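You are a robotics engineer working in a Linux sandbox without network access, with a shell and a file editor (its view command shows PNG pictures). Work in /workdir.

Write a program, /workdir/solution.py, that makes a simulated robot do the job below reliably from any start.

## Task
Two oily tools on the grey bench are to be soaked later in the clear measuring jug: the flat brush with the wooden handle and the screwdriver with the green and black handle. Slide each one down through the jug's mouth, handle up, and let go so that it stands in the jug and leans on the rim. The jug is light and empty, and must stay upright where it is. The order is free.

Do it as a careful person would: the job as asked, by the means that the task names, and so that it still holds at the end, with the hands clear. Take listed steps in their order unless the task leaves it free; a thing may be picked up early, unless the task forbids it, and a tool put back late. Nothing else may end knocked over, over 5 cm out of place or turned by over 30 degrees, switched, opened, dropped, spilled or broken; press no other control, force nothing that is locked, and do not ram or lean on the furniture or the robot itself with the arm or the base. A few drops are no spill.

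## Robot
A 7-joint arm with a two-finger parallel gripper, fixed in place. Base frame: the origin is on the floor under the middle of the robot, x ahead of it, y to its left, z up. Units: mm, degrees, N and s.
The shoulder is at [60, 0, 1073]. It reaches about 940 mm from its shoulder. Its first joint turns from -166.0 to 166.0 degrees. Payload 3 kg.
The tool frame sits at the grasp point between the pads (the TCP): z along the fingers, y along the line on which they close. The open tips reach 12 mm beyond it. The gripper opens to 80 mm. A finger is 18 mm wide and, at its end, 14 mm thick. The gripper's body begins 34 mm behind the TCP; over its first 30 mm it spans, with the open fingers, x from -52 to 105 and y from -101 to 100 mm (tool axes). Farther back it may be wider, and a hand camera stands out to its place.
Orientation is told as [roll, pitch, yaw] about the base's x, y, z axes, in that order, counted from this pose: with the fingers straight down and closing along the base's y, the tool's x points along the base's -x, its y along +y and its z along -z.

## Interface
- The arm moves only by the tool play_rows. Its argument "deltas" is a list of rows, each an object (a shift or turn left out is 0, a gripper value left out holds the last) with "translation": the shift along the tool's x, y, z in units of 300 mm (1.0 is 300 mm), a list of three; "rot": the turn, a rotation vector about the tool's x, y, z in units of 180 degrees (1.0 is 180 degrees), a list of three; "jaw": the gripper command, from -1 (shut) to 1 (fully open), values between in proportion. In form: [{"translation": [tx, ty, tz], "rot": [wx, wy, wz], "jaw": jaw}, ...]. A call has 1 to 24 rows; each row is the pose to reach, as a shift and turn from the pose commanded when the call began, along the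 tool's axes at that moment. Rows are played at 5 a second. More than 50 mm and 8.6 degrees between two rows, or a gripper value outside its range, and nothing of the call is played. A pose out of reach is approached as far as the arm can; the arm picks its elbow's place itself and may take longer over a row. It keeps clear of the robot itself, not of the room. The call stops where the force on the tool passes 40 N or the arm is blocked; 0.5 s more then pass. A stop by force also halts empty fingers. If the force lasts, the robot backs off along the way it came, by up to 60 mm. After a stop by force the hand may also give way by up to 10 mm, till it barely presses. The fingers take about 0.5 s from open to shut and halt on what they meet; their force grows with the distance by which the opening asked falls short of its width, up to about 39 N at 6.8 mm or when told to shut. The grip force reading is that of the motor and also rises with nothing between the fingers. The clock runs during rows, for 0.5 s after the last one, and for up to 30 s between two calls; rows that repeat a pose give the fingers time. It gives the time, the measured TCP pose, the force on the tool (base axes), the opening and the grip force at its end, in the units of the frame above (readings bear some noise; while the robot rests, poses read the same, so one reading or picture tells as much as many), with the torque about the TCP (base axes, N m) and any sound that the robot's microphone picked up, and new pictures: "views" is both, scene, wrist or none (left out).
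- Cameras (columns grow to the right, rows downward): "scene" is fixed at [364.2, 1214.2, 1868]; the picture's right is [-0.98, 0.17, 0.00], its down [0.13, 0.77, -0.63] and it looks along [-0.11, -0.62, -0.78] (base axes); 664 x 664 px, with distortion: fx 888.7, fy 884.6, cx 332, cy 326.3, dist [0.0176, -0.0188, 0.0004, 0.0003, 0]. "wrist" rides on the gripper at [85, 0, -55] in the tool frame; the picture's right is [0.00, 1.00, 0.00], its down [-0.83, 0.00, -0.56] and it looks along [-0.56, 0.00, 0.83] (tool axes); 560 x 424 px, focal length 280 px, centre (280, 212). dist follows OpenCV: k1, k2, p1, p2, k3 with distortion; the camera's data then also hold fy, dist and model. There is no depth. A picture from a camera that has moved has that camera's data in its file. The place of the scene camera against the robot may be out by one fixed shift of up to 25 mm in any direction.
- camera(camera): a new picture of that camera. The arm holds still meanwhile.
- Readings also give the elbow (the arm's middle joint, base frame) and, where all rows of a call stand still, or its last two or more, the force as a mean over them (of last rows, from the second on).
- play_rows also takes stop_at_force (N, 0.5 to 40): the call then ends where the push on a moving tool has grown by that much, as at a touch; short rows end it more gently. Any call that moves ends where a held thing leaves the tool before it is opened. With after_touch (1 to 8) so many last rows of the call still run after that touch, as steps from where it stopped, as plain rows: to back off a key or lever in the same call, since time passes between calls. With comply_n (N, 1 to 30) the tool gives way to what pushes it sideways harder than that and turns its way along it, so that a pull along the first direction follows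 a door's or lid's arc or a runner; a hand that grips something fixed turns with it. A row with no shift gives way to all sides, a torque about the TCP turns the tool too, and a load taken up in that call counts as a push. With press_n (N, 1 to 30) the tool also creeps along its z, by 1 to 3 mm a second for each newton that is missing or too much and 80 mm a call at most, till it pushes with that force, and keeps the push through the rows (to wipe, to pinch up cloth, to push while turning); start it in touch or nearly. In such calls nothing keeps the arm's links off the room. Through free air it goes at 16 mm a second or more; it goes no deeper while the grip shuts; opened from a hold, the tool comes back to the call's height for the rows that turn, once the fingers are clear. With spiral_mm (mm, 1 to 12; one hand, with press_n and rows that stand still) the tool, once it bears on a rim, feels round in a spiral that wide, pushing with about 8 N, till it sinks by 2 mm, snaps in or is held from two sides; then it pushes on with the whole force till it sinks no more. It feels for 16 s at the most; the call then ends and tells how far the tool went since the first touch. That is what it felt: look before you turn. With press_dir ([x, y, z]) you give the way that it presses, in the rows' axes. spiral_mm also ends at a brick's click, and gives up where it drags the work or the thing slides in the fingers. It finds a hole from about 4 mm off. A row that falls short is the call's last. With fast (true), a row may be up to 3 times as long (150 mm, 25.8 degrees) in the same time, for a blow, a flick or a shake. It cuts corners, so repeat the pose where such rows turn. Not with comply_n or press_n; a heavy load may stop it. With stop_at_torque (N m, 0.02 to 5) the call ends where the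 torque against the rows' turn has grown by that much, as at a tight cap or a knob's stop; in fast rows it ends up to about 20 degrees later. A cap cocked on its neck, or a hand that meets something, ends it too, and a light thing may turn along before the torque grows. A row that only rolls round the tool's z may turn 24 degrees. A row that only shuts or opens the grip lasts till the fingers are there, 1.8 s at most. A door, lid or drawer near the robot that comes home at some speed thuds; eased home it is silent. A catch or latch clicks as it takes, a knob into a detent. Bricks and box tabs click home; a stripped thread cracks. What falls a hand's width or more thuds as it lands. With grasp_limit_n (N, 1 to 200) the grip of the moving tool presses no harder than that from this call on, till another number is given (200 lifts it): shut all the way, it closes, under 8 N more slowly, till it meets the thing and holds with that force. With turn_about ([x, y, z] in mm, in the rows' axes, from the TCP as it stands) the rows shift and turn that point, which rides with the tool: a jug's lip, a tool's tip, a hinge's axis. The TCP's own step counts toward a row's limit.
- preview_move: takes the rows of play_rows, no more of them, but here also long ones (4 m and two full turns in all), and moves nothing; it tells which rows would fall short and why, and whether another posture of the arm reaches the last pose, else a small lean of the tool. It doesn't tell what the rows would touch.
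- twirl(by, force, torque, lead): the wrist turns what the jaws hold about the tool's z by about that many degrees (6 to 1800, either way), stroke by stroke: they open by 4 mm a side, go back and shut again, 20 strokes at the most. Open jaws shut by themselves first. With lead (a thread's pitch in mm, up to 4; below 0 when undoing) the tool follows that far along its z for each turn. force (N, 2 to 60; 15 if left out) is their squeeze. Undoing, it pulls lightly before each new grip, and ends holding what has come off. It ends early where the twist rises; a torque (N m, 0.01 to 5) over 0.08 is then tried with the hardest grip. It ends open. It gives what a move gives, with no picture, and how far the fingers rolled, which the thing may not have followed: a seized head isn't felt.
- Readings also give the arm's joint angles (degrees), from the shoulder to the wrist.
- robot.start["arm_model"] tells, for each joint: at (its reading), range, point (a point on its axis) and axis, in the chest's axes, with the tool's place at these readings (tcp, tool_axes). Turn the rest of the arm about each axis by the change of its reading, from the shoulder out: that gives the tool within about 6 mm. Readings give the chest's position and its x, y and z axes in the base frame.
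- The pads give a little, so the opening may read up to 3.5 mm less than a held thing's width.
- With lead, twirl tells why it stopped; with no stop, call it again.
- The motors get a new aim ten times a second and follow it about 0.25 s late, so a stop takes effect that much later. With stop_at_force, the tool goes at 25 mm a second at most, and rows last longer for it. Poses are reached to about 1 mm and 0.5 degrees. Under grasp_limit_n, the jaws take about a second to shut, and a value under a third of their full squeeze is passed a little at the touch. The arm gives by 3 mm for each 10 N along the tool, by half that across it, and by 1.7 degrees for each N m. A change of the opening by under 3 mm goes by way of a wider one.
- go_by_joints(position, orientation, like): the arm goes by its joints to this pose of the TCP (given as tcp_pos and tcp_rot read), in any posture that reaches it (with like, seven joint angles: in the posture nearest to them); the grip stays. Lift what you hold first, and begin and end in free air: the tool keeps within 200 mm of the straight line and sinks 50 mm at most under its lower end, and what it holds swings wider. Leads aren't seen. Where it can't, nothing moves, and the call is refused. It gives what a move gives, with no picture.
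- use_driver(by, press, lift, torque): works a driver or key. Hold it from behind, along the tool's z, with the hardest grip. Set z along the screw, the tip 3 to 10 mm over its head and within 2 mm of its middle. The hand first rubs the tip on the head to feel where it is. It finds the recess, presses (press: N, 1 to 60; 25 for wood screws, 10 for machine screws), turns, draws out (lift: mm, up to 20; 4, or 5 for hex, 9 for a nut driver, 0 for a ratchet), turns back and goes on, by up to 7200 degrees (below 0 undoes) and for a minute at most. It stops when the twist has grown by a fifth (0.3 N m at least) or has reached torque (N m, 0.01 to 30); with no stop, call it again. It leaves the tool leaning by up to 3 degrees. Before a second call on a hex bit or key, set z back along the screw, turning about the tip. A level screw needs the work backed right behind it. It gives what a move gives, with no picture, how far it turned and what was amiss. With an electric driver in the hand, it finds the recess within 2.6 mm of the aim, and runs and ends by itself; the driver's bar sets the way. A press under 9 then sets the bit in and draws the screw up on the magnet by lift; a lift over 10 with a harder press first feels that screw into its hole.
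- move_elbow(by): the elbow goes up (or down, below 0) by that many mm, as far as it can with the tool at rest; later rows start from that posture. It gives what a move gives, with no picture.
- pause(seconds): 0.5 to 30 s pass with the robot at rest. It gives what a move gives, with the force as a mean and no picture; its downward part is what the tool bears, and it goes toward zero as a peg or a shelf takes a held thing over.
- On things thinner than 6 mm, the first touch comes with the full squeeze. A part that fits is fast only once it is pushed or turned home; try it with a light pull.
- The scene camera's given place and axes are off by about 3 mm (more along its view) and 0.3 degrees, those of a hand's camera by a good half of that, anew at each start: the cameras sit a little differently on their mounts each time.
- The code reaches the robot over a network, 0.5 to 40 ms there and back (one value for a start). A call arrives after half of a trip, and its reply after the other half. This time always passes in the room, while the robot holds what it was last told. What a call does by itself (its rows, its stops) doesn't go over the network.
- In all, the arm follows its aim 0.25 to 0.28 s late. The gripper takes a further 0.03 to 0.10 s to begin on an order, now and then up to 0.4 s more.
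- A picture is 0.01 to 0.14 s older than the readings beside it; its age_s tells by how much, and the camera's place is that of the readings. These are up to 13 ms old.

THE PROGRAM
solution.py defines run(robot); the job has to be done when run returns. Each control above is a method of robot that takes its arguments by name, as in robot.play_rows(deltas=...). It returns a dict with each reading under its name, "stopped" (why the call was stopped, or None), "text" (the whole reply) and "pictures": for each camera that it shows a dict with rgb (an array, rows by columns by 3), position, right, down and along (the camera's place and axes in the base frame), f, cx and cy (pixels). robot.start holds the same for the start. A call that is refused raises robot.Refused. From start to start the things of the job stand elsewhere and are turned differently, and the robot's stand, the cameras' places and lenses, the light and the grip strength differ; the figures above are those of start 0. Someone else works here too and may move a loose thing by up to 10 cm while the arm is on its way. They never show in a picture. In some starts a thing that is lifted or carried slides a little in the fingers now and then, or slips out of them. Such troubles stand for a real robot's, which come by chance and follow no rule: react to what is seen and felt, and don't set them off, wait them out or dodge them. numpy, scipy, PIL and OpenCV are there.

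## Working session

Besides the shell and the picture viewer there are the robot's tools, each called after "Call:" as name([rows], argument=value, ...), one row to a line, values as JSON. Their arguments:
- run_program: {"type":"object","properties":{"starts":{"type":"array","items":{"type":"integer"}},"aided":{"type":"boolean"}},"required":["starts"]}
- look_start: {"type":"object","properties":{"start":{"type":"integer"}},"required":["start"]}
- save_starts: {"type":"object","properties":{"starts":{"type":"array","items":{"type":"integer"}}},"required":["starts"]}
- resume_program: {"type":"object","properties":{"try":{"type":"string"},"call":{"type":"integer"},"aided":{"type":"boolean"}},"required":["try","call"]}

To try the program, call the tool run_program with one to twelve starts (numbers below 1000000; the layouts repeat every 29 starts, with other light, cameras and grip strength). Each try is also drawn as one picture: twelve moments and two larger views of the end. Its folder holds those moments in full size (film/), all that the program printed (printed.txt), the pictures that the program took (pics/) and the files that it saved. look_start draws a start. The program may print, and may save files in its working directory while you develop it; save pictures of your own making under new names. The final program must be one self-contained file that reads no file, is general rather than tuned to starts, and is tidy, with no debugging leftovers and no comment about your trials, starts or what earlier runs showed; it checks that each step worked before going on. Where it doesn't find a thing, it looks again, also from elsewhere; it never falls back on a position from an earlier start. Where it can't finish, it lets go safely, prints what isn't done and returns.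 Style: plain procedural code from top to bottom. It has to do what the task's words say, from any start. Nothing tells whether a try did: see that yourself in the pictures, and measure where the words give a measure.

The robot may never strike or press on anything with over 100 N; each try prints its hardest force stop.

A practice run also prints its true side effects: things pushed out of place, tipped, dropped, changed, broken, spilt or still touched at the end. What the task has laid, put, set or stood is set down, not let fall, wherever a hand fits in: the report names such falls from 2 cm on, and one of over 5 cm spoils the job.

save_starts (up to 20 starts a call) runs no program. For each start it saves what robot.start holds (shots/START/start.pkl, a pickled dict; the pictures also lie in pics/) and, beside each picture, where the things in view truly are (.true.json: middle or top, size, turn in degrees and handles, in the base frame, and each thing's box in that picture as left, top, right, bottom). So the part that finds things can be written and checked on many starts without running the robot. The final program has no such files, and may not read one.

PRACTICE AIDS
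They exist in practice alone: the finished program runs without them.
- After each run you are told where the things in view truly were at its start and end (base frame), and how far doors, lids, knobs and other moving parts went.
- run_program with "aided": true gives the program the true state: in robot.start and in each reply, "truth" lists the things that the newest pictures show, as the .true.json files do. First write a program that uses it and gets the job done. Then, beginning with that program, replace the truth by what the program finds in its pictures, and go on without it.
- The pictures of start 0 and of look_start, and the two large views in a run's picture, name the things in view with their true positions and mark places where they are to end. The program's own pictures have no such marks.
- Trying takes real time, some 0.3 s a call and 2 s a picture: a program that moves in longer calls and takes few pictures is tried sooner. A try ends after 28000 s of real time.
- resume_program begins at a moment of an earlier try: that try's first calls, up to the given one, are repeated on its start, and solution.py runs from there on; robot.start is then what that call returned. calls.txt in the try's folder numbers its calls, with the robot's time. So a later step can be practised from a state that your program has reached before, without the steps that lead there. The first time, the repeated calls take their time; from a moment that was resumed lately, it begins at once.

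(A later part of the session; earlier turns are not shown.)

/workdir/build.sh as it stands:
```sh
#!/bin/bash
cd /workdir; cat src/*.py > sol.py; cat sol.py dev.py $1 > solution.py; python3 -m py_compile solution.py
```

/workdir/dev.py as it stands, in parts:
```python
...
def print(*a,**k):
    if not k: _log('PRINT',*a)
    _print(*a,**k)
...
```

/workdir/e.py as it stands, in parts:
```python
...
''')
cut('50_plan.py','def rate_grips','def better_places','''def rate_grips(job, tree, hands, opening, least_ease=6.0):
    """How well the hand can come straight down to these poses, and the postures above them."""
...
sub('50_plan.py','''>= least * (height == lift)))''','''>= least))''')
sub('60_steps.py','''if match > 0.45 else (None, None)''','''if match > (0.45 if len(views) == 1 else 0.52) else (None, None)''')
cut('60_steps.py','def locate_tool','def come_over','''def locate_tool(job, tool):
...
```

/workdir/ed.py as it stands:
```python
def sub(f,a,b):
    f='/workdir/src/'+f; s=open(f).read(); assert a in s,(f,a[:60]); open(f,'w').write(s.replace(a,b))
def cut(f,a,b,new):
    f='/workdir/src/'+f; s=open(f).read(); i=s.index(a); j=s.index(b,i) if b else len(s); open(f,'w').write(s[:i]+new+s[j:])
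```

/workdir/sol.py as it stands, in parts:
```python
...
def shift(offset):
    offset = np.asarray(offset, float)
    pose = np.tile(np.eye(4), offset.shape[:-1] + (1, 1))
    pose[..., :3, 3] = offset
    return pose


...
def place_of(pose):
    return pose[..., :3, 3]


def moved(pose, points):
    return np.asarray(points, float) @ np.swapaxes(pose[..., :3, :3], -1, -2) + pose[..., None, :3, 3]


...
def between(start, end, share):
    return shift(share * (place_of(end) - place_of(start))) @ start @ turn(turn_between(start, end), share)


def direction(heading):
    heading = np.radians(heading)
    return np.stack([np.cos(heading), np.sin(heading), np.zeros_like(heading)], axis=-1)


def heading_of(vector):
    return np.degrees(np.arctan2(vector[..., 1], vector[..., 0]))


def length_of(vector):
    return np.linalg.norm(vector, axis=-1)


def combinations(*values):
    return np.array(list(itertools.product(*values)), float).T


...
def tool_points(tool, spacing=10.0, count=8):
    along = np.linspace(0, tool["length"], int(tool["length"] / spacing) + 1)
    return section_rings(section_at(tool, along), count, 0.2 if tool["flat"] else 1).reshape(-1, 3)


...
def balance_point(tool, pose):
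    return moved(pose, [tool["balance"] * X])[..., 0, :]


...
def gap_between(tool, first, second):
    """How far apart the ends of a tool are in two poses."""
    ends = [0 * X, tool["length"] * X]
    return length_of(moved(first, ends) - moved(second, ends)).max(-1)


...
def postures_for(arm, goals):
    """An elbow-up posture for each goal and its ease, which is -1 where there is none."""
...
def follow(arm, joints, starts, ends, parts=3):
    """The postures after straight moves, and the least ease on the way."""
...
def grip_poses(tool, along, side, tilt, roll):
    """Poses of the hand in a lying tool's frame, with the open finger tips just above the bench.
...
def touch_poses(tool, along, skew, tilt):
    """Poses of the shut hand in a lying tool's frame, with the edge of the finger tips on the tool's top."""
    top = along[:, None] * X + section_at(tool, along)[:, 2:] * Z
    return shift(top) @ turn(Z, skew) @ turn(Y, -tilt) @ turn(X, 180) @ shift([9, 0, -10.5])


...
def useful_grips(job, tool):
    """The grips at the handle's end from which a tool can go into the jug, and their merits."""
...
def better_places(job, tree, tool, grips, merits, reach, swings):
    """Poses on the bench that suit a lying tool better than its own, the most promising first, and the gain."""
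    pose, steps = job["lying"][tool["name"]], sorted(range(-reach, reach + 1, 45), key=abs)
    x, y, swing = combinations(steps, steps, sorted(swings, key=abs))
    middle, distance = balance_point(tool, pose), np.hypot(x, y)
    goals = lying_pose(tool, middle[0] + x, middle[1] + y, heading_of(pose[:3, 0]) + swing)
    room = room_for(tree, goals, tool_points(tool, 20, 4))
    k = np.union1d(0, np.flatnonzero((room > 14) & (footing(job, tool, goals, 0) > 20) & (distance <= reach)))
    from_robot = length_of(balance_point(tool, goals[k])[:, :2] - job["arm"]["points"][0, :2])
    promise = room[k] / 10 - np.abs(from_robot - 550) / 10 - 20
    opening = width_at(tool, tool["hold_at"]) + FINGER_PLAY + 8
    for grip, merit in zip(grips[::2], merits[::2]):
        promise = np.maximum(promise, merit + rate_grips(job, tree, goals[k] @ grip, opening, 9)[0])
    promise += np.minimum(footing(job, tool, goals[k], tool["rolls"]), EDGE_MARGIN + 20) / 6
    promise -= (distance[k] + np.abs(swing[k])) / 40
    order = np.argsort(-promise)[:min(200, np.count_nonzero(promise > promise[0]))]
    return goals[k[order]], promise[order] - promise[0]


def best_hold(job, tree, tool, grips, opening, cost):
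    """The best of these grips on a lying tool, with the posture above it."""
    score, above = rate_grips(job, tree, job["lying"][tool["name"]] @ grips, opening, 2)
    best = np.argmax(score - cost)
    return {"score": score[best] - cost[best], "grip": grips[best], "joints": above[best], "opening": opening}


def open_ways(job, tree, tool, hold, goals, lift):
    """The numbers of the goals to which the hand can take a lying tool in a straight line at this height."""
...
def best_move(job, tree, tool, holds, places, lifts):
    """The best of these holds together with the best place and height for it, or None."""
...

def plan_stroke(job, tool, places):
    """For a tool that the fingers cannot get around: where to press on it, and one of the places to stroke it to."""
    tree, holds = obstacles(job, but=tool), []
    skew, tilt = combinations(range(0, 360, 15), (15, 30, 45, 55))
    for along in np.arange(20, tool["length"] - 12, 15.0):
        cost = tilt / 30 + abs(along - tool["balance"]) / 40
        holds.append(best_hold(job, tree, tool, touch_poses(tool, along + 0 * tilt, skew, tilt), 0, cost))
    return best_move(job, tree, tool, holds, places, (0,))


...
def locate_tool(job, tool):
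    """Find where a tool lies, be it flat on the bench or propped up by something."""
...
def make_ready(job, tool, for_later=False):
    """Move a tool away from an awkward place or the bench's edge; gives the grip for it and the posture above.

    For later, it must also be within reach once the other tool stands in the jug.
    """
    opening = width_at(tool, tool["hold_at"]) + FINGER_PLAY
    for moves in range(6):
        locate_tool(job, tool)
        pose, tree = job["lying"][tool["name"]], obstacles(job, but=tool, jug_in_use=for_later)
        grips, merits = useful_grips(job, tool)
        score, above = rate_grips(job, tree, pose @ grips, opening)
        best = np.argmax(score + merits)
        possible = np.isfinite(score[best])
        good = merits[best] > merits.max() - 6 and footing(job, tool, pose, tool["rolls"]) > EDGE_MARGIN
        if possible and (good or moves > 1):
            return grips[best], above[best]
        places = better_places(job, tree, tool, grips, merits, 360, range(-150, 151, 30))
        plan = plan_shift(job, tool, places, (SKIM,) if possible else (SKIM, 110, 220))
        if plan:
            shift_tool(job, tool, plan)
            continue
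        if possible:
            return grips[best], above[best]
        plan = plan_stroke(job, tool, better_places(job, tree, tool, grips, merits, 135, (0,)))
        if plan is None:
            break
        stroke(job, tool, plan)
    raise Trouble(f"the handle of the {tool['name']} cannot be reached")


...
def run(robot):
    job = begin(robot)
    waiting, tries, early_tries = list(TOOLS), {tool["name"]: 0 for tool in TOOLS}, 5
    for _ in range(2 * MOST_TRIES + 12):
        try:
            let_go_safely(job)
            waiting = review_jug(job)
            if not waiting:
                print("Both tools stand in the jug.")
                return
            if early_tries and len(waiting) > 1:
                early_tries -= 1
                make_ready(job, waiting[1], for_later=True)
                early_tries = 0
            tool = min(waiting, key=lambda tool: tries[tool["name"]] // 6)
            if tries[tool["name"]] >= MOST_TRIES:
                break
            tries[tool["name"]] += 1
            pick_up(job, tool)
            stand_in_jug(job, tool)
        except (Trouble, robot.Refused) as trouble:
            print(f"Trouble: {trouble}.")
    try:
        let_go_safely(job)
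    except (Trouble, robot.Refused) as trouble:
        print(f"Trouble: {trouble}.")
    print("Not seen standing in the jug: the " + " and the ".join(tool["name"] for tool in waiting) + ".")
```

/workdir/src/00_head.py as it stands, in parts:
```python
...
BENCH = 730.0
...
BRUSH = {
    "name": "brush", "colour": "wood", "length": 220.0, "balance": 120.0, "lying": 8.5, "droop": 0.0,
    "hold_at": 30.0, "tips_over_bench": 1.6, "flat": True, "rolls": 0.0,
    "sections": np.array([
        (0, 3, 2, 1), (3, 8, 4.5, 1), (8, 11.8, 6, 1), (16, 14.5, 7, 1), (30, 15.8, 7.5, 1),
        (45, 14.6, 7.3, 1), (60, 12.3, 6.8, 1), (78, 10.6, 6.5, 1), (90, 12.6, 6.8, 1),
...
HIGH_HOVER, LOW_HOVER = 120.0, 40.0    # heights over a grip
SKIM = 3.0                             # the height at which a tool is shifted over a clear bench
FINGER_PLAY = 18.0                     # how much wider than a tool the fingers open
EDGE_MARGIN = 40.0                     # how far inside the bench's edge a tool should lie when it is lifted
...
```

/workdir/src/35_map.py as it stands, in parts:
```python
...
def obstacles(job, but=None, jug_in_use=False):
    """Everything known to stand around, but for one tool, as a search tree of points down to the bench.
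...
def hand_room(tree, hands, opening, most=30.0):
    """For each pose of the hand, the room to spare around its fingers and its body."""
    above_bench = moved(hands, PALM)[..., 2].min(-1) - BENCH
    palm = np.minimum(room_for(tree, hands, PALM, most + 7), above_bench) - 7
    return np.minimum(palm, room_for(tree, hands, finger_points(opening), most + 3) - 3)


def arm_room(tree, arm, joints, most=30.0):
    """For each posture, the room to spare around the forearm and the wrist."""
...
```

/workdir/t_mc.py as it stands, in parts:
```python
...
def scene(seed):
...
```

```bash
cd /workdir && cat > t_mc2.py <<'E'
from t_mc import *
for seed in (1,23,39,54,57,64):
    job=scene(seed); tool=BRUSH; pose=job['lying']['brush']; arm=job['arm']; tree=obstacles(job,but=tool)
    out=[]
    for along in np.arange(10,215,15.):
        skew,tilt=combinations(range(0,360,10),(10,20,30,40,50,55))
        hands=pose@touch_poses(tool,along+0*tilt,skew,tilt); j,e=postures_for(arm,hands); k=np.flatnonzero(e>2)
        if not len(k): continue
        hr=hand_room(tree,hands[k],0,12); ar=arm_room(tree,arm,j[k]); ab,ea=follow(arm,j[k],hands[k],shift(HIGH_HOVER*Z)@hands[k],2)
        out+=[(round(min(a,h+30)),round(h),round(e[i]),round(x),int(along),int(skew[i]),int(tilt[i])) for a,h,i,x in zip(ar,hr,k,ea) if h>0 and x>2]
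    print(seed,sorted(out)[::-1][:4])
    grips,merits=useful_grips(job,tool); t2=obstacles(job,but=tool,jug_in_use=True)
    g,gain=better_places(job,t2,tool,grips,merits,135,(0,)); print('  places',len(g),gain[:4].round(),(place_of(g[:6])-place_of(pose)).round()[:,:2].tolist())
E
python3 t_mc2.py; sed -n '/^def arm_room/,/^def inside/p' src/35_map.py
```

```text
1 [(-4, 11, 15, 26, 205, 240, 50), (-4, 8, 8, 25, 175, 230, 55), (-4, 3, 15, 26, 205, 240, 55), (-13, 11, 16, 27, 190, 240, 50)]
  places 2 [3. 2.] [[-45.0, 0.0], [-45.0, 45.0]]
23 [(30, 12, 23, 32, 25, 310, 50), (30, 12, 22, 32, 10, 310, 50), (30, 12, 21, 18, 25, 310, 40), (30, 12, 21, 18, 10, 310, 40)]
  places 4 [3. 3. 3. 2.] [[-45.0, 0.0], [-45.0, -45.0], [-45.0, -90.0], [-45.0, 45.0]]
39 [(-19, 12, 5, 25, 85, 300, 50), (-21, 2, 5, 27, 175, 250, 20), (-22, 7, 11, 26, 85, 300, 55), (-25, 4, 13, 28, 190, 250, 20)]
  places 2 [2. 2.] [[-45.0, 45.0], [-90.0, 90.0]]
54 [(29, 8, 14, 27, 190, 310, 50), (28, 4, 18, 29, 160, 300, 50), (26, 12, 9, 17, 160, 300, 40), (25, 3, 18, 29, 205, 310, 55)]
  places 5 [3. 3. 3. 1.] [[-45.0, 0.0], [-45.0, -45.0], [-45.0, 45.0], [-45.0, 90.0], [-45.0, -90.0]]
57 [(7, 7, 8, 21, 10, 140, 10), (5, 12, 9, 11, 40, 90, 10), (5, 12, 3, 5, 25, 100, 10), (5, 10, 5, 25, 55, 60, 10)]
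  places 5 [6. 4. 3. 1.] [[-90.0, 0.0], [-90.0, 45.0], [-45.0, 0.0], [-45.0, -45.0], [-45.0, 45.0]]
64 [(30, 12, 26, 34, 205, 140, 50), (30, 12, 20, 30, 190, 150, 50), (30, 12, 19, 29, 205, 150, 50), (30, 12, 19, 29, 205, 150, 40)]
  places 0 [] []
def arm_room(tree, arm, joints, most=30.0):
    """For each posture, the room to spare around the forearm and the wrist."""
    hands, points, axes = forward(arm, joints)
    elbow, wrist, bulge = points[:, 3], points[:, 5], 45 * axes[:, 5]
    middles = [wrist + share * (elbow - wrist) for share in np.linspace(0.2, 1, 9)]
    middles += [wrist + share * (elbow - wrist) + side * bulge for share in (0, 0.15, 0.3) for side in (-1, 1)]
    middles = np.stack(middles + [moved(hands, [-205 * Z])[:, 0]], axis=1)
    distance = np.minimum(tree.query(middles, distance_upper_bound=most + 75)[0], middles[..., 2] - BENCH)
    return np.minimum(distance.min(1) - 75, most)


def inside_bench(job, points):
```

```bash
cd /workdir && python3 - <<'E'
from ed import *
cut('50_plan.py','def plan_stroke(','    return best_move(job, tree, tool, holds, places, (0,))','''def plan_stroke(job, tool, places):
    """For a tool that the fingers cannot get around: where to press on it, and a stretch towards one of the places."""
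    tree, holds, pose = obstacles(job, but=tool), [], job["lying"][tool["name"]]
    skew, tilt = combinations(range(0, 360, 10), (10, 20, 30, 40, 50))
    for along in np.arange(20, tool["length"] - 12, 15.0):
        cost = tilt / 30 + abs(along - tool["balance"]) / 40
        holds.append(best_hold(job, tree, tool, touch_poses(tool, along + 0 * tilt, skew, tilt), 0, cost))
''')
sub('50_plan.py','''    return best_move(job, tree, tool, holds, places, (0,))''','''    plan = best_move(job, tree, tool, holds, places, (0,))
    if plan:
        plan["goal"] = between(pose, plan["goal"], min(1, LONGEST_STROKE / gap_between(tool, pose, plan["goal"])))
    return plan''')
sub('00_head.py','''FINGER_PLAY = 18.0 ''','''LONGEST_STROKE = 135.0                 # how far a tool is drawn with the finger tips before the next look
FINGER_PLAY = 18.0 ''')
sub('60_steps.py','''grips, merits, 135, (0,)))''','''grips, merits, 315, (0,)))''')
E
./build.sh && awk 'length>120' sol.py; time python3 t_mc.py l 1 23 39 54 57 64 2 3 5 11
```

```text
1 FAIL j r655 a9 h0 s r759 a16 h-77 b r867 a11 h99 :: [early: the handle of the brush cannot be reached] | shift-s3 [the handle of the brush cannot be reached]
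23 ok j r699 a14 h0 s r337 a-14 h58 b r860 a6 h90 :: stroke-b0 shift-b3 | shift-s3
39 FAIL j r692 a16 h0 s r856 a-11 h-158 b r861 a11 h114 :: [early: the handle of the brush cannot be reached] | shift-s110 shift-s3 [the handle of the brush cannot be reached]
54 FAIL j r682 a17 h0 s r428 a-2 h-107 b r873 a2 h108 :: stroke-b0 [early: the handle of the brush cannot be reached] | shift-s3 [the handle of the brush cannot be reached]
57 FAIL j r618 a16 h0 s r753 a47 h-163 b r854 a12 h-48 :: [early: the handle of the brush cannot be reached] | shift-s3 [the handle of the brush cannot be reached]
64 FAIL j r660 a7 h0 s r493 a8 h-70 b r832 a5 h-89 :: [early: the handle of the brush cannot be reached] | shift-s3 [the handle of the brush cannot be reached]
2 ok j r573 a67 h0 s r386 a-34 h65 b r868 a42 h-54 :: stroke-b0 shift-b3 | shift-s3
3 ok j r470 a7 h0 s r771 a22 h-106 b r825 a11 h-82 :: stroke-b0 shift-b3 | shift-s3
5 ok j r649 a57 h0 s r398 a36 h39 b r786 a60 h-177 :: stroke-b0 shift-b220 shift-b110 | shift-s3
11 ok j r602 a4 h0 s r436 a-12 h32 b r820 a13 h127 :: shift-b3 shift-b220 | shift-s3 shift-b3
5 of 10
real	1m41.641s
user	3m5.070s
sys	0m5.434s
```

```bash
cd /workdir && cat > t_mc3.py <<'E'
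from t_mc import *
W=[]
for seed in (54,57,64,1,39):
    job=scene(seed); tool=BRUSH; pose=job['lying']['brush']; arm=job['arm']; tree=obstacles(job,but=tool)
    grips,merits=useful_grips(job,tool); t2=obstacles(job,but=tool,jug_in_use=True)
    g,gain=better_places(job,t2,tool,grips,merits,315,(0,)); print(seed,'places',len(g),gain[:8].round(),(place_of(g[:8])-place_of(pose)).round()[:,:2].tolist())
    skew, tilt = combinations(range(0, 360, 10), (10, 20, 30, 40, 50))
    for along in np.arange(20, tool["length"] - 12, 30.0):
        h=best_hold(job, tree, tool, touch_poses(tool, along + 0 * tilt, skew, tilt), 0, tilt/30)
        if np.isfinite(h['score']): print('   ',along,round(h['score'],1),len(open_ways(job,tree,tool,h,g,0)))
    im=np.full((500,500,3),255,np.uint8)
    def dots(P,c):
        for p in P: cv2.circle(im,(int(250-p[1]*.4+40),int(480-p[0]*.4)),1,c,-1)
    dots(job['bench'][::5],(225,225,225)); dots(tree.data[tree.data[:,2]<BENCH+7],(0,0,0)); dots(moved(pose,tool_points(tool)),(0,100,255)); dots(balance_point(tool,g),(0,200,0)); W.append(im)
cv2.imwrite('/tmp/a.png',np.vstack([np.hstack(W[:3]),np.hstack(W[3:]+[W[0]*0])]))
E
python3 t_mc3.py
```

```text
54 places 6 [3. 3. 3. 1. 1. 0.] [[-45.0, 0.0], [-45.0, -45.0], [-45.0, 45.0], [-45.0, 90.0], [-90.0, 180.0], [-45.0, -90.0]]
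    80.0 4.2 3
    110.0 7.9 2
    140.0 4.6 1
    170.0 11.8 3
    200.0 11.9 1
57 places 5 [6. 4. 3. 1. 1.] [[-90.0, 0.0], [-90.0, 45.0], [-45.0, 0.0], [-45.0, -45.0], [-45.0, 45.0]]
    20.0 7.6 0
    50.0 6.5 0
64 places 1 [77.] [[-135.0, 225.0]]
    170.0 5.2 0
    200.0 13.3 0
1 places 2 [3. 2.] [[-45.0, 0.0], [-45.0, 45.0]]
39 places 5 [89. 17.  2.  2.  2.] [[-270.0, -90.0], [-315.0, 0.0], [-45.0, -135.0], [-45.0, 45.0], [-90.0, 90.0]]
```

View /tmp/a.png

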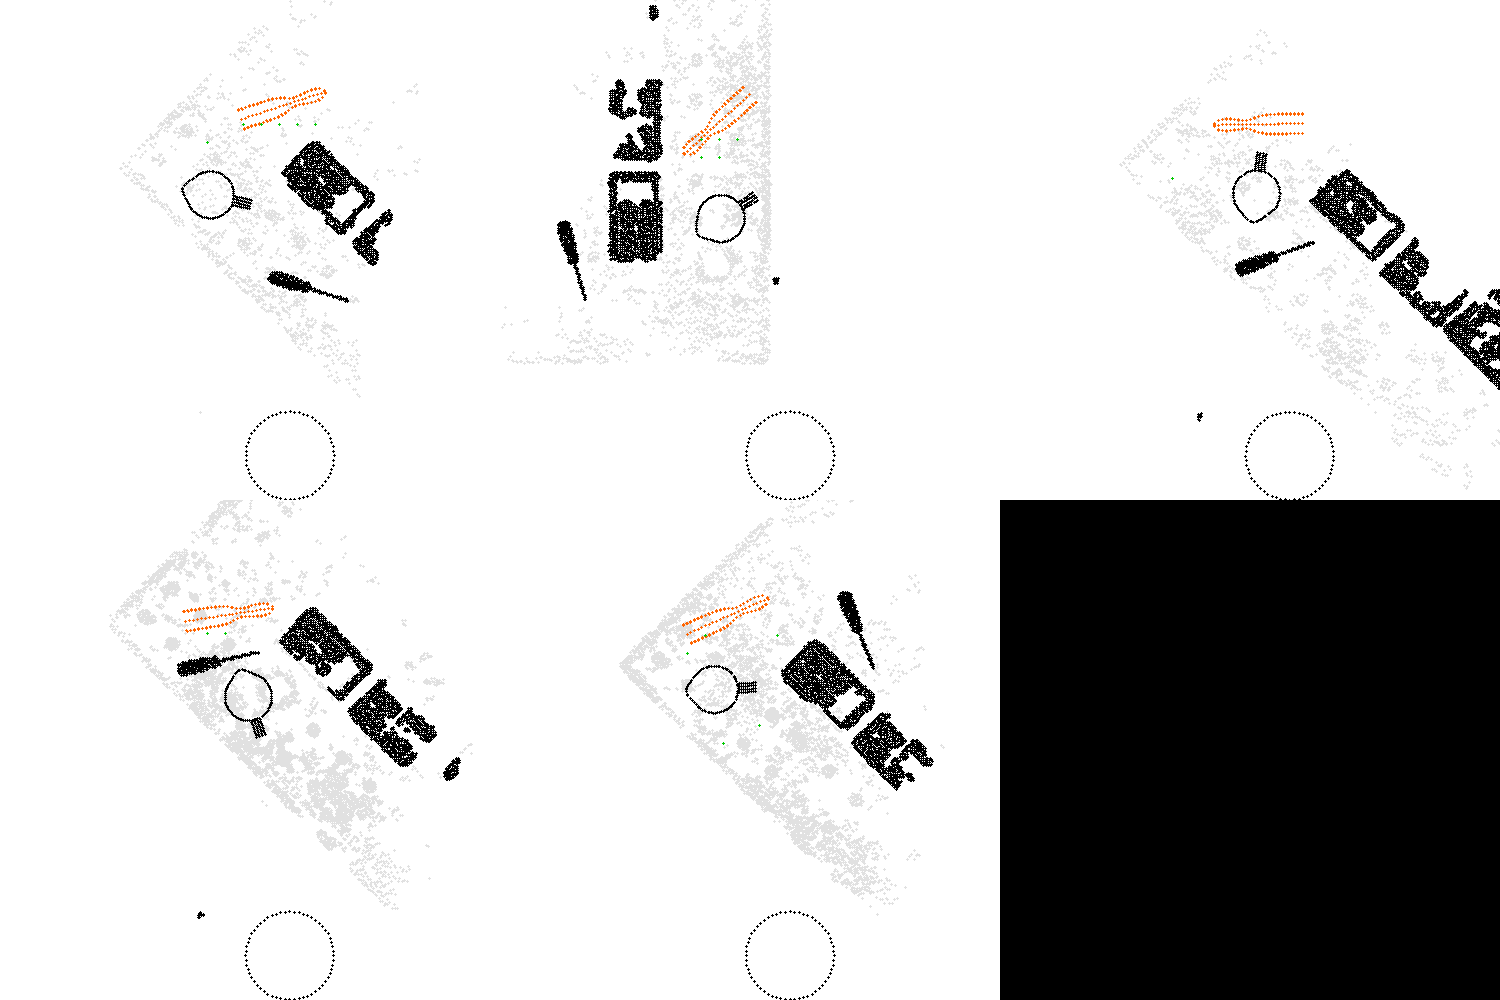

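```bash
cd /workdir && python3 - <<'E'
from ed import *
sub('50_plan.py','''    from_robot = length_of(balance_point(tool, goals[k])[:, :2] - job["arm"]["points"][0, :2])
    promise = room[k] / 10 - np.abs(from_robot - 550) / 10 - 20
''','''    shoulder = job["arm"]["points"][0]
    outwards = balance_point(tool, goals[k]) - shoulder
    beside_jug = np.abs(direction(heading_of(outwards) + 90) @ (place_of(job["jug"]) - shoulder))
    promise = (room[k] + np.minimum(beside_jug, 200) - np.abs(length_of(outwards[:, :2]) - 550)) / 10 - 40
''')
E
./build.sh && awk 'length>120' sol.py; time python3 t_mc.py l 1 23 39 54 57 64
```

```text
1 FAIL j r655 a9 h0 s r759 a16 h-77 b r867 a11 h99 :: [early: the handle of the brush cannot be reached] | shift-s3 [the handle of the brush cannot be reached]
23 ok j r699 a14 h0 s r337 a-14 h58 b r860 a6 h90 :: stroke-b0 shift-b3 | shift-s3
39 FAIL j r692 a16 h0 s r856 a-11 h-158 b r861 a11 h114 :: [early: the handle of the brush cannot be reached] | shift-s110 shift-s3 [the handle of the brush cannot be reached]
54 FAIL j r682 a17 h0 s r428 a-2 h-107 b r873 a2 h108 :: stroke-b0 [early: the handle of the brush cannot be reached] | shift-s3 [the handle of the brush cannot be reached]
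57 FAIL j r618 a16 h0 s r753 a47 h-163 b r854 a12 h-48 :: [early: the handle of the brush cannot be reached] | shift-s3 [the handle of the brush cannot be reached]
64 ok j r660 a7 h0 s r493 a8 h-70 b r832 a5 h-89 :: stroke-b0 shift-b220 | shift-s3
2 of 6
real	1m2.939s
user	1m48.260s
sys	0m3.330s
```

```bash
cd /workdir && cat > t_mc4.py <<'E'
from t_mc import *
for seed in (54,57):
    job=scene(seed); tool=BRUSH; print(seed,place_of(job['lying']['brush']).round())
    try: make_ready(job,BRUSH,True)
    except Trouble: pass
    pose=job['lying']['brush']; arm=job['arm']; tree=obstacles(job,but=tool); print(place_of(pose).round())
    grips,merits=useful_grips(job,tool); t2=obstacles(job,but=tool,jug_in_use=True)
    pl=better_places(job,t2,tool,grips,merits,360,range(-150,151,30)); print(' shift places',len(pl[0]),pl[1][:5].round())
    for along, side in combinations(np.arange(14, tool["length"] - 12, 14), (0, 180)).T:
        tilt=np.arange(-60,61,7.5); hands=pose@grip_poses(tool,along+0*tilt,side+0*tilt,tilt,0*tilt); j,e=postures_for(arm,hands)
        if e.max()>0: print('  ',along,side,[(t,round(x),round(a),round(h)) for t,x,a,h in zip(tilt,e,arm_room(tree,arm,j),hand_room(tree,hands,60,12)) if x>0])
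    g,gain=better_places(job,t2,tool,grips,merits,315,(0,)); print(' stroke places',len(g),gain[:8].round(),(place_of(g[:8])-place_of(pose)).round()[:,:2].tolist())
E
python3 t_mc4.py | cut -c1-250
```

```text
54 [970. -87. 738.]
[ 925. -132.  738.]
 shift places 72 [95. 93. 93. 92. 92.]
   168.0 0.0 [(np.float64(-37.5), 2, -61, -11), (np.float64(-30.0), 1, -43, 4)]
   182.0 0.0 [(np.float64(-45.0), 3, -61, -25), (np.float64(-37.5), 11, -55, -11), (np.float64(-30.0), 12, -45, 4), (np.float64(-22.5), 7, -28, 12)]
   182.0 180.0 [(np.float64(-37.5), 9, -55, 12), (np.float64(-30.0), 11, -42, 12), (np.float64(-22.5), 6, -26, 12)]
   196.0 0.0 [(np.float64(-45.0), 9, -57, -25), (np.float64(-37.5), 15, -45, -11), (np.float64(-30.0), 17, -42, 4), (np.float64(-22.5), 15, -30, 12), (np.float64(-15.0), 6, -15, 12)]
   196.0 180.0 [(np.float64(-45.0), 7, -55, -2), (np.float64(-37.5), 14, -46, 12), (np.float64(-30.0), 16, -41, 12), (np.float64(-22.5), 14, -29, 12), (np.float64(-15.0), 5, -14, 12)]
 stroke places 2 [92. 85.] [[-270.0, 135.0], [-270.0, 90.0]]
57 [815. 265. 738.]
[815. 265. 738.]
 shift places 41 [116. 112. 111. 111. 107.]
   14.0 0.0 [(np.float64(7.5), 6, 9, -5), (np.float64(15.0), 22, 6, -5), (np.float64(22.5), 25, 0, -6), (np.float64(30.0), 25, -6, -5), (np.float64(37.5), 25, -9, -5), (np.float64(45.0), 24, -10, -5), (np.float64(52.5), 22, -8, -6), (np.float64(60.0)
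   14.0 180.0 [(np.float64(7.5), 6, 9, -5), (np.float64(15.0), 22, 6, -5), (np.float64(22.5), 24, 2, -6), (np.float64(30.0), 24, -2, -7), (np.float64(37.5), 23, -3, -11), (np.float64(45.0), 20, -1, -25), (np.float64(52.5), 15, 0, -39), (np.float64(60
   28.0 0.0 [(np.float64(15.0), 15, 0, -5), (np.float64(22.5), 22, -6, -5), (np.float64(30.0), 23, -13, -5), (np.float64(37.5), 24, -18, -5), (np.float64(45.0), 23, -21, -6), (np.float64(52.5), 21, -20, -6), (np.float64(60.0), 19, -14, -13)]
   28.0 180.0 [(np.float64(15.0), 15, 1, -5), (np.float64(22.5), 22, -5, -5), (np.float64(30.0), 23, -10, -5), (np.float64(37.5), 22, -14, -11), (np.float64(45.0), 20, -13, -25), (np.float64(52.5), 15, -10, -39), (np.float64(60.0), 9, -10, -55)]
   42.0 0.0 [(np.float64(22.5), 18, -12, -3), (np.float64(30.0), 21, -20, -5), (np.float64(37.5), 22, -27, -5), (np.float64(45.0), 21, -31, -7), (np.float64(52.5), 19, -31, -6), (np.float64(60.0), 17, -25, -13)]
   42.0 180.0 [(np.float64(22.5), 18, -11, -3), (np.float64(30.0), 21, -18, -6), (np.float64(37.5), 21, -24, -11), (np.float64(45.0), 19, -25, -25), (np.float64(52.5), 15, -22, -39), (np.float64(60.0), 9, -22, -55)]
   56.0 0.0 [(np.float64(30.0), 17, -26, -2), (np.float64(37.5), 19, -34, -6), (np.float64(45.0), 19, -41, -5), (np.float64(52.5), 17, -42, -5), (np.float64(60.0), 15, -36, -13)]
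   56.0 180.0 [(np.float64(30.0), 18, -25, -3), (np.float64(37.5), 19, -33, -11), (np.float64(45.0), 18, -37, -25), (np.float64(52.5), 15, -35, -39), (np.float64(60.0), 10, -33, -55)]
   70.0 0.0 [(np.float64(30.0), 0, -34, 2), (np.float64(37.5), 14, -42, -4), (np.float64(45.0), 16, -50, -5), (np.float64(52.5), 15, -51, -6), (np.float64(60.0), 10, -46, -13)]
   70.0 180.0 [(np.float64(30.0), 2, -34, 4), (np.float64(37.5), 15, -41, -11), (np.float64(45.0), 15, -47, -25), (np.float64(52.5), 14, -46, -39), (np.float64(60.0), 11, -45, -55)]
   84.0 0.0 [(np.float64(45.0), 3, -58, -4), (np.float64(52.5), 3, -58, -6)]
   84.0 180.0 [(np.float64(45.0), 5, -57, -25), (np.float64(52.5), 5, -56, -39)]
 stroke places 4 [5. 4. 3. 1.] [[-90.0, 0.0], [-45.0, -45.0], [-45.0, 0.0], [0.0, -45.0]]
```

```bash
cd /workdir && python3 - <<'E'
from ed import *
sub('60_steps.py','''                early_tries -= 1
                make_ready(''','''                early_tries -= 1
                locate_tool(job, waiting[0])
                make_ready(''')
E
./build.sh && awk 'length>120' sol.py
```

```text
(no output)
```

Call:
run_program(starts=[351,324,325,326,327,328,329,330,331,332], aided=true)

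```text
start 351: the program ran to its end; ended at 354 s after 207 calls; force stops 0; side effects: none; picture: runs/036_start351/film.png
truly, at the start (base frame, mm): chip brush middle [928.0, 140.0, 738.0], turned 91.0 degrees; measuring jug middle [550.0, -21.0, 802.0], turned -82.0 degrees; cross screwdriver middle [380.0, -166.0, 745.0], turned 176.0 degrees; aluminium blank middle [469.0, -323.0, 771.0], turned -135.0 degrees; light switch middle [405.0, -412.0, 782.0], turned to 60.0 degrees (shut 0.0, open 60.0); aluminium blank middle [529.0, -263.0, 771.0], turned -135.0 degrees; vice switch middle [356.0, -462.0, 782.0], turned to 0.0 degrees (shut 0.0, open 60.0); main switch middle [456.0, -467.0, 795.0], turned to 90.0 degrees (shut 0.0, open 90.0); aluminium blank middle [564.0, -299.0, 771.0], turned -135.0 degrees; blank rack middle [516.0, -311.0, 741.0], turned -135.0 degrees; program switch middle [303.0, -515.0, 782.0], turned to 0.0 degrees (shut 0.0, open 60.0)
truly, at the end (base frame, mm): chip brush middle [527.0, 33.0, 842.0], turned -60.0 degrees; measuring jug middle [550.0, -21.0, 802.0], turned -82.0 degrees; cross screwdriver middle [552.0, -5.0, 824.0], turned -149.0 degrees; milled heart middle [685.0, -143.0, 743.0], turned -138.0 degrees; aluminium blank middle [529.0, -263.0, 771.0], turned -135.0 degrees; parts tray middle [686.0, -141.0, 739.0], turned -134.0 degrees; milled heart middle [732.0, -96.0, 743.0], turned -131.0 degrees; aluminium blank middle [564.0, -299.0, 771.0], turned -135.0 degrees; blank rack middle [516.0, -311.0, 741.0], turned -135.0 degrees
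truly, parts that move: light switch turns from 0 (shut) to 60 (open) degrees: 60 at the start, 60 to 60 on the way, 60 at the end; vice switch turns from 0 (shut) to 60 (open) degrees: 0 at the start, 0 to 0 on the way, 0 at the end; main switch turns from 0 (shut) to 90 (open) degrees: 90 at the start, 90 to 90 on the way, 90 at the end; program switch turns from 0 (shut) to 60 (open) degrees: 0 at the start, 0 to 0 on the way, 0 at the end; table button slides from 0 (shut) to 4 (open) mm: -0 at the start, -0 to -0 on the way, -0 at the end
Trouble: the screwdriver no longer lies where it lay.
Both tools stand in the jug.

start 324: the program ran to its end; ended at 339 s after 198 calls; force stops 0; side effects: none; picture: runs/036_start324/film.png
truly, at the start (base frame, mm): chip brush middle [489.0, 686.0, 738.0], turned -142.0 degrees; measuring jug middle [332.0, 352.0, 802.0], turned -92.0 degrees; cross screwdriver middle [504.0, -45.0, 745.0], turned -176.0 degrees
truly, at the end (base frame, mm): chip brush middle [310.0, 401.0, 841.0], turned -58.0 degrees; measuring jug middle [332.0, 352.0, 802.0], turned -92.0 degrees; cross screwdriver middle [336.0, 368.0, 824.0], turned -149.0 degrees
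truly, parts that move: main switch turns from 0 (shut) to 90 (open) degrees: 90 at the start, 90 to 90 on the way, 90 at the end; light switch turns from 0 (shut) to 60 (open) degrees: 60 at the start, 60 to 60 on the way, 60 at the end; vice switch turns from 0 (shut) to 60 (open) degrees: 0 at the start, 0 to 0 on the way, 0 at the end; program switch turns from 0 (shut) to 60 (open) degrees: 0 at the start, 0 to 0 on the way, 0 at the end; table button slides from 0 (shut) to 4 (open) mm: -0 at the start, -0 to -0 on the way, -0 at the end; reset button slides from 0 (shut) to 4 (open) mm: -0 at the start, -0 to -0 on the way, -0 at the end; stop button slides from 0 (shut) to 4 (open) mm: -0 at the start, -0 to -0 on the way, -0 at the end
Trouble: the brush no longer lies where it lay.
Both tools stand in the jug.

start 325: the program ran to its end; ended at 277 s after 164 calls; force stops 0; side effects: none; picture: runs/036_start325/film.png
truly, at the start (base frame, mm): chip brush middle [643.0, 632.0, 738.0], turned 14.0 degrees; measuring jug middle [484.0, 438.0, 802.0], turned -16.0 degrees; cross screwdriver middle [349.0, -123.0, 745.0], turned 99.0 degrees; aluminium blank middle [610.0, 46.0, 771.0], turned -90.0 degrees; aluminium blank middle [660.0, 46.0, 771.0], turned -90.0 degrees; aluminium blank middle [610.0, -39.0, 771.0], turned -90.0 degrees; milled heart middle [636.0, 241.0, 743.0], turned -93.0 degrees
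truly, at the end (base frame, mm): chip brush middle [506.0, 431.0, 840.0], turned 167.0 degrees; measuring jug middle [484.0, 438.0, 802.0], turned -16.0 degrees; cross screwdriver middle [469.0, 446.0, 824.0], turned -106.0 degrees; milled heart middle [636.0, 307.0, 743.0], turned -86.0 degrees; milled heart middle [636.0, 241.0, 743.0], turned -93.0 degrees; parts tray middle [635.0, 243.0, 739.0], turned -89.0 degrees; aluminium blank middle [610.0, 46.0, 771.0], turned -90.0 degrees; aluminium blank middle [660.0, 46.0, 771.0], turned -90.0 degrees
truly, parts that move: light switch turns from 0 (shut) to 60 (open) degrees: 60 at the start, 60 to 60 on the way, 60 at the end; vice switch turns from 0 (shut) to 60 (open) degrees: 0 at the start, 0 to 0 on the way, 0 at the end; program switch turns from 0 (shut) to 60 (open) degrees: 0 at the start, 0 to 0 on the way, 0 at the end; main switch turns from 0 (shut) to 90 (open) degrees: 90 at the start, 90 to 90 on the way, 90 at the end; table button slides from 0 (shut) to 4 (open) mm: -0 at the start, -0 to -0 on the way, -0 at the end; reset button slides from 0 (shut) to 4 (open) mm: -0 at the start, -0 to -0 on the way, -0 at the end; stop button slides from 0 (shut) to 4 (open) mm: -0 at the start, -0 to -0 on the way, -0 at the end; start button slides from 0 (shut) to 4 (open) mm: -0 at the start, -0 to -0 on the way, -0 at the end
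Both tools stand in the jug.

start 326: the program ran to its end; ended at 322 s after 187 calls; force stops 0; side effects: none; picture: runs/036_start326/film.png
truly, at the start (base frame, mm): chip brush middle [885.0, 194.0, 738.0], turned -125.0 degrees; measuring jug middle [712.0, 52.0, 802.0], turned 120.0 degrees; cross screwdriver middle [468.0, -107.0, 745.0], turned -30.0 degrees
truly, at the end (base frame, mm): chip brush middle [707.0, 80.0, 843.0], turned -75.0 degrees; measuring jug middle [712.0, 52.0, 802.0], turned 120.0 degrees; cross screwdriver middle [722.0, 41.0, 824.0], turned -166.0 degrees; milled heart middle [769.0, -140.0, 743.0], turned -131.0 degrees; milled heart middle [722.0, -187.0, 743.0], turned -138.0 degrees; parts tray middle [723.0, -185.0, 739.0], turned -134.0 degrees; aluminium blank middle [565.0, -307.0, 771.0], turned -135.0 degrees
truly, parts that move: light switch turns from 0 (shut) to 60 (open) degrees: 60 at the start, 60 to 60 on the way, 60 at the end; main switch turns from 0 (shut) to 90 (open) degrees: 90 at the start, 90 to 90 on the way, 90 at the end; vice switch turns from 0 (shut) to 60 (open) degrees: 0 at the start, 0 to 0 on the way, 0 at the end
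Both tools stand in the jug.

start 327: the program ran to its end; ended at 304 s after 177 calls; force stops 0; side effects: none; picture: runs/036_start327/film.png
truly, at the start (base frame, mm): chip brush middle [366.0, 586.0, 738.0], turned -113.0 degrees; measuring jug middle [613.0, 683.0, 802.0], turned 20.0 degrees; cross screwdriver middle [414.0, 28.0, 745.0], turned -12.0 degrees; light switch middle [578.0, -55.0, 782.0], turned to 60.0 degrees (shut 0.0, open 60.0)
truly, at the end (base frame, mm): chip brush middle [563.0, 661.0, 837.0], turned 34.0 degrees; measuring jug middle [613.0, 683.0, 802.0], turned 20.0 degrees; cross screwdriver middle [604.0, 677.0, 824.0], turned 126.0 degrees; milled heart middle [724.0, 444.0, 743.0], turned -86.0 degrees; milled heart middle [724.0, 378.0, 743.0], turned -93.0 degrees; parts tray middle [723.0, 380.0, 739.0], turned -89.0 degrees; aluminium blank middle [698.0, 182.0, 771.0], turned -90.0 degrees
truly, parts that move: light switch turns from 0 (shut) to 60 (open) degrees: 60 at the start, 60 to 60 on the way, 60 at the end; vice switch turns from 0 (shut) to 60 (open) degrees: 0 at the start, 0 to 0 on the way, 0 at the end; main switch turns from 0 (shut) to 90 (open) degrees: 90 at the start, 90 to 90 on the way, 90 at the end; program switch turns from 0 (shut) to 60 (open) degrees: 0 at the start, 0 to 0 on the way, 0 at the end; table button slides from 0 (shut) to 4 (open) mm: -0 at the start, -0 to -0 on the way, -0 at the end; reset button slides from 0 (shut) to 4 (open) mm: -0 at the start, -0 to -0 on the way, -0 at the end
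Both tools stand in the jug.

start 328: the program ran to its end; ended at 474 s after 272 calls; force stops 0; side effects: none; picture: runs/036_start328/film.png
truly, at the start (base frame, mm): chip brush middle [665.0, 493.0, 738.0], turned 12.0 degrees; measuring jug middle [326.0, 367.0, 802.0], turned 151.0 degrees; cross screwdriver middle [523.0, 34.0, 745.0], turned 88.0 degrees
truly, at the end (base frame, mm): chip brush middle [328.0, 400.0, 842.0], turned -75.0 degrees; measuring jug middle [326.0, 367.0, 802.0], turned 151.0 degrees; cross screwdriver middle [346.0, 358.0, 823.0], turned -159.0 degrees; milled heart middle [628.0, 344.0, 743.0], turned -86.0 degrees; milled heart middle [628.0, 278.0, 743.0], turned -93.0 degrees; parts tray middle [627.0, 280.0, 739.0], turned -89.0 degrees
truly, parts that move: main switch turns from 0 (shut) to 90 (open) degrees: 90 at the start, 90 to 90 on the way, 90 at the end; light switch turns from 0 (shut) to 60 (open) degrees: 60 at the start, 60 to 60 on the way, 60 at the end; vice switch turns from 0 (shut) to 60 (open) degrees: 0 at the start, 0 to 0 on the way, 0 at the end; program switch turns from 0 (shut) to 60 (open) degrees: 0 at the start, 0 to 0 on the way, 0 at the end; table button slides from 0 (shut) to 4 (open) mm: -0 at the start, -0 to -0 on the way, -0 at the end; reset button slides from 0 (shut) to 4 (open) mm: -0 at the start, -0 to -0 on the way, -0 at the end
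Trouble: the screwdriver no longer lies where it lay.
Trouble: the screwdriver slipped out of the fingers.
Trouble: the screwdriver slipped out of the fingers.
Both tools stand in the jug.

start 329: the program ran to its end; ended at 344 s after 204 calls; force stops 0; side effects: none; picture: runs/036_start329/film.png
truly, at the start (base frame, mm): chip brush middle [318.0, 322.0, 738.0], turned 105.0 degrees; measuring jug middle [540.0, 98.0, 802.0], turned 96.0 degrees; cross screwdriver middle [818.0, 116.0, 745.0], turned 156.0 degrees
truly, at the end (base frame, mm): chip brush middle [555.0, 125.0, 843.0], turned -108.0 degrees; measuring jug middle [540.0, 98.0, 802.0], turned 96.0 degrees; cross screwdriver middle [545.0, 82.0, 824.0], turned 162.0 degrees
Trouble: the screwdriver no longer lies where it lay.
Trouble: the screwdriver slipped out of the fingers.
Both tools stand in the jug.

start 330: the program ran to its end; ended at 332 s after 198 calls; force stops 0; side effects: none; picture: runs/036_start330/film.png
truly, at the start (base frame, mm): chip brush middle [915.0, 133.0, 738.0], turned -30.0 degrees; measuring jug middle [699.0, 74.0, 802.0], turned -51.0 degrees; cross screwdriver middle [441.0, -169.0, 745.0], turned 48.0 degrees
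truly, at the end (base frame, mm): chip brush middle [688.0, 126.0, 842.0], turned -90.0 degrees; measuring jug middle [699.0, 74.0, 802.0], turned -51.0 degrees; cross screwdriver middle [694.0, 85.0, 824.0], turned 179.0 degrees; milled heart middle [801.0, -99.0, 743.0], turned -138.0 degrees; milled heart middle [847.0, -52.0, 743.0], turned -131.0 degrees; parts tray middle [801.0, -97.0, 739.0], turned -134.0 degrees; aluminium blank middle [644.0, -219.0, 771.0], turned -135.0 degrees; aluminium blank middle [679.0, -254.0, 771.0], turned -135.0 degrees
truly, parts that move: light switch turns from 0 (shut) to 60 (open) degrees: 60 at the start, 60 to 60 on the way, 60 at the end; main switch turns from 0 (shut) to 90 (open) degrees: 90 at the start, 90 to 90 on the way, 90 at the end; vice switch turns from 0 (shut) to 60 (open) degrees: 0 at the start, 0 to 0 on the way, 0 at the end; program switch turns from 0 (shut) to 60 (open) degrees: 0 at the start, 0 to 0 on the way, 0 at the end
Trouble: the brush no longer lies where it lay.
Both tools stand in the jug.

start 331: the program ran to its end; ended at 438 s after 242 calls; force stops 0; side effects: none; picture: runs/036_start331/film.png
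truly, at the start (base frame, mm): chip brush middle [906.0, 162.0, 738.0], turned 145.0 degrees; measuring jug middle [734.0, 39.0, 802.0], turned 45.0 degrees; cross screwdriver middle [518.0, 30.0, 745.0], turned 45.0 degrees; aluminium blank middle [594.0, -269.0, 771.0], turned -135.0 degrees; aluminium blank middle [654.0, -209.0, 771.0], turned -135.0 degrees; aluminium blank middle [689.0, -244.0, 771.0], turned -135.0 degrees; blank rack middle [641.0, -257.0, 741.0], turned -135.0 degrees; light switch middle [476.0, -412.0, 782.0], turned to 60.0 degrees (shut 0.0, open 60.0)
truly, at the end (base frame, mm): chip brush middle [725.0, 68.0, 841.0], turned -90.0 degrees; measuring jug middle [734.0, 39.0, 802.0], turned 45.0 degrees; cross screwdriver middle [728.0, 28.0, 824.0], turned 179.0 degrees; milled heart middle [810.0, -89.0, 743.0], turned -138.0 degrees; aluminium blank middle [654.0, -209.0, 771.0], turned -135.0 degrees; parts tray middle [811.0, -87.0, 739.0], turned -134.0 degrees; milled heart middle [857.0, -42.0, 743.0], turned -131.0 degrees; aluminium blank middle [689.0, -244.0, 771.0], turned -135.0 degrees; aluminium blank middle [594.0, -269.0, 771.0], turned -135.0 degrees; blank rack middle [641.0, -257.0, 741.0], turned -135.0 degrees
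truly, parts that move: light switch turns from 0 (shut) to 60 (open) degrees: 60 at the start, 60 to 60 on the way, 60 at the end; main switch turns from 0 (shut) to 90 (open) degrees: 90 at the start, 90 to 90 on the way, 90 at the end
Trouble: the screwdriver slipped out of the fingers.
Both tools stand in the jug.

start 332: the program ran to its end; ended at 286 s after 172 calls; force stops 0; side effects: none; picture: runs/036_start332/film.png
truly, at the start (base frame, mm): chip brush middle [791.0, 181.0, 738.0], turned -40.0 degrees; measuring jug middle [584.0, 53.0, 802.0], turned 126.0 degrees; cross screwdriver middle [296.0, -256.0, 745.0], turned 19.0 degrees
truly, at the end (base frame, mm): chip brush middle [588.0, 65.0, 836.0], turned -112.0 degrees; measuring jug middle [585.0, 53.0, 802.0], turned 126.0 degrees; cross screwdriver middle [611.0, 45.0, 830.0], turned -166.0 degrees; aluminium blank middle [587.0, -258.0, 771.0], turned -135.0 degrees; milled heart middle [743.0, -138.0, 743.0], turned -138.0 degrees; parts tray middle [744.0, -136.0, 739.0], turned -134.0 degrees; milled heart middle [790.0, -91.0, 743.0], turned -131.0 degrees; aluminium blank middle [622.0, -293.0, 771.0], turned -135.0 degrees
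truly, parts that move: light switch turns from 0 (shut) to 60 (open) degrees: 60 at the start, 60 to 60 on the way, 60 at the end; vice switch turns from 0 (shut) to 60 (open) degrees: 0 at the start, 0 to 0 on the way, 0 at the end; program switch turns from 0 (shut) to 60 (open) degrees: 0 at the start, 0 to 0 on the way, 0 at the end; main switch turns from 0 (shut) to 90 (open) degrees: 90 at the start, 90 to 90 on the way, 90 at the end; table button slides from 0 (shut) to 4 (open) mm: -0 at the start, -0 to -0 on the way, -0 at the end; reset button slides from 0 (shut) to 4 (open) mm: -0 at the start, -0 to -0 on the way, -0 at the end; stop button slides from 0 (shut) to 4 (open) mm: -0 at the start, -0 to -0 on the way, -0 at the end; start button slides from 0 (shut) to 4 (open) mm: -0 at the start, -0 to -0 on the way, -0 at the end
Trouble: the screwdriver slipped out of the fingers.
Both tools stand in the jug.
```

```bash
cd /workdir && python3 rep.py 036 | cut -c1-480; tail -22 runs/036_start332/dev.txt | cut -c1-200
```

```text
324: drag3 br@140/0.0 [54 brush no longer lies where it lay.] drag3 br@140/-0.26 drag3 sc@84/0.06 sc@26/0.69 P23>30/h24 s.38 s.36 br@30/0.64 P13>120/h37 s.31 s.29 [338 Both tools stand in jug.] sc [-35,-20,3] 29>29 r-1.5 br [-7,8,11] 16>121 r0.2
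325: drag3 br@28/0.0 drag3 sc@42/0.55 sc@26/0.55 P23>75/h34 s.45 s.42 br@30/0.64 P15>-15/h35 s.40 s.37 [277 Both tools stand in jug.] sc [-11,-39,2] 30>75 r-2.1 br [2,-3,12] 19>-13 r0.6
326: nodrag stroke drag3 br@126/0.26 drag3 sc@84/-0.2 sc@26/0.69 P23>15/h22 s.33 s.33 br@30/0.64 P13>105/h37 P13>105/h30 s.35 s.32 [321 Both tools stand in jug.] sc [-39,-10,2] 29>15 r-0.9 br [-7,21,11] 12>104 r0.0
327: drag3 br@140/0.0 drag3 sc@84/-0.45 sc@26/0.69 P22>-60/h31 s.49 s.49 br@30/0.64 P12>-135/h61 REF P13>-150/h58 s.49 s.48 [303 Both tools stand in jug.] sc [-19,38,4] 30>-55 r-1.1 br [-3,5,13] 22>-147 r2.2
328: drag3 br@140/0.26 drag3 sc@27/0.31 [121 screwdriver no longer lies where it lay.] drag3 sc@154/-0.2 sc@26/0.69 [218 screwdriver slipped out of fingers.] sc@26/0.69 P23>15/h24 [271 screwdriver slipped out of fingers.] drag3 sc@83/-0.2 sc@26/0.69 P23>15/h24 s.44 s.41 br@30/0.64 P13>105/h32 s.40 s.40 [474 Both tools stand in jug.] sc [-41,-8,1] 30>13 r-1.6 br [-4,12,10] 15>104 r0.1
329: drag3 sc@84/0.06 [78 screwdriver no longer lies where it lay.] drag3 sc@84/-0.2 sc@26/0.69 [176 screwdriver slipped out of fingers.] sc@26/0.69 P23>-15/h24 s.59 s.58 br@30/0.64 P13>75/h37 s.43 s.46 [344 Both tools stand in jug.] sc [-39,12,1] 30>-18 r-2.4 br [5,21,9] 12>70 r0.2
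330: nodrag stroke [58 brush no longer lies where it lay.] drag3 br@28/0.71 drag3 sc@28/-0.2 sc@26/0.69 P23>-0/h24 s.59 s.52 br@30/0.64 P13>90/h37 s.50 s.45 [332 Both tools stand in jug.] sc [-41,3,1] 30>-2 r-2.0 br [-4,14,11] 15>89 r-0.4
331: drag220 br@182/-0.5 drag3 br@112/0.0 drag3 sc@84/0.06 drag3 sc@42/0.06 sc@26/0.69 [268 screwdriver slipped out of fingers.] sc@26/0.55 P23>-0/h34 s.51 s.49 br@30/0.64 P13>90/h37 P13>90/h30 s.47 s.46 [437 Both tools stand in jug.] sc [-42,1,2] 30>-1 r-2.1 br [-1,8,11] 17>88 r0.6
332: drag3 sc@41/0.06 sc@26/0.55 [124 screwdriver slipped out of fingers.] sc@26/0.55 P23>15/h34 s.52 s.50 br@30/0.64 P24>75/h29 P24>75/h23 s.48 s.43 [285 Both tools stand in jug.] sc [-11,-5,3] 21>15 r-2.5 br [-26,-25,16] 30>67 r1.8
351: nodrag stroke drag3 br@140/0.26 drag3 sc@84/0.32 [152 screwdriver no longer lies where it lay.] drag3 sc@83/0.32 sc@26/0.55 P23>30/h34 s.57 s.47 br@30/0.64 P13>120/h37 s.52 s.52 [353 Both tools stand in jug.] sc [-33,-22,2] 29>32 r-1.4 br [-9,17,12] 14>120 r0.8
221.4 take brush [30.0, 0.0, 8.1] z [0.64, -0.0, -0.77] D
234.9  hover v46 0.95 gap 1.0 err mid [-4.4, 0.6, 0.5] dir [-0.3, 0.0]
240.6  holding w 30.1
240.6  find_held v47 0.97 gap 7.0 tilt 43.1 [28.0, -0.0, 2.9] err mid [-2.5, 0.0, -0.6] dir [0.1, -3.4]
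244.4  find_held v48 0.97 gap 1.1 tilt 42.7 [28.2, -0.0, 3.3] err mid [-2.8, 0.2, -1.1] dir [0.1, -4.0]
244.4  plan 52 ('tip', [-20, -20, 9], 'lean 24 to 75', 'hand tilt 29', 'score 31.2') t0.1
251.3  find_held v49 0.94 gap 23.2 tilt 49.7 [28.1, -0.0, 4.2] err mid [-3.5, -0.3, -1.5] dir [-0.7, -3.2]
251.3  plan 52 ('tip', [-20, -20, 9], 'lean 24 to 75', 'hand tilt 23', 'score 32.1') t0.1
254.9  find_held v50 0.94 gap 13.6 tilt 53.8 [27.1, -0.0, 3.8] err mid [-3.2, 0.1, -1.4] dir [0.1, -2.9]
256.2  jug v50 n1 0.48 [605, 43] 130 err [12.4, 1.8] 4
259.9  jug v50 n1 0.43 [605, 43] 130 err [12.4, 1.9] 4
259.9  find_held v51 0.94 gap 0.7 tilt 53.5 [26.9, -0.0, 4.3] err mid [-3.6, 0.3, -0.7] dir [0.5, -2.3]
264.6  find_held v52 0.94 gap 0.9 tilt 53.5 [27.3, -0.0, 4.5] err mid [-4.2, 0.3, -1.1] dir [0.3, -2.9]
271.1    stop 159 play_rows stopped in row 9: the force on the tool changed by as much as was asked; the commanded pose now lies on the ro [0.6, 0.0, -0.2]
271.1    slide short 12.1 [10, 7, 2, 142, 18, 12, -59]
271.1 open; tip [-18.4, -16.9, 12.7]
285.8 survey [593, 42] v56 t4.3
285.8  jug v56 n4 0.36 [594, 42] 125 err [0.3, 1.0] -1
285.8  standing screwdriver 0.93 tip [-11, -5, 3] lean 21 to 15 err mid [-0.8, -0.5, -7.7] dir [0.2, -6.0] rim -2.5
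285.8  standing brush 0.97 tip [-26, -25, 16] lean 30 to 67 err mid [-6.3, 0.1, 0.2] dir [0.1, 0.6] rim 1.8
285.8 PRINT Both tools stand in the jug.
285.8 cpu 74
```

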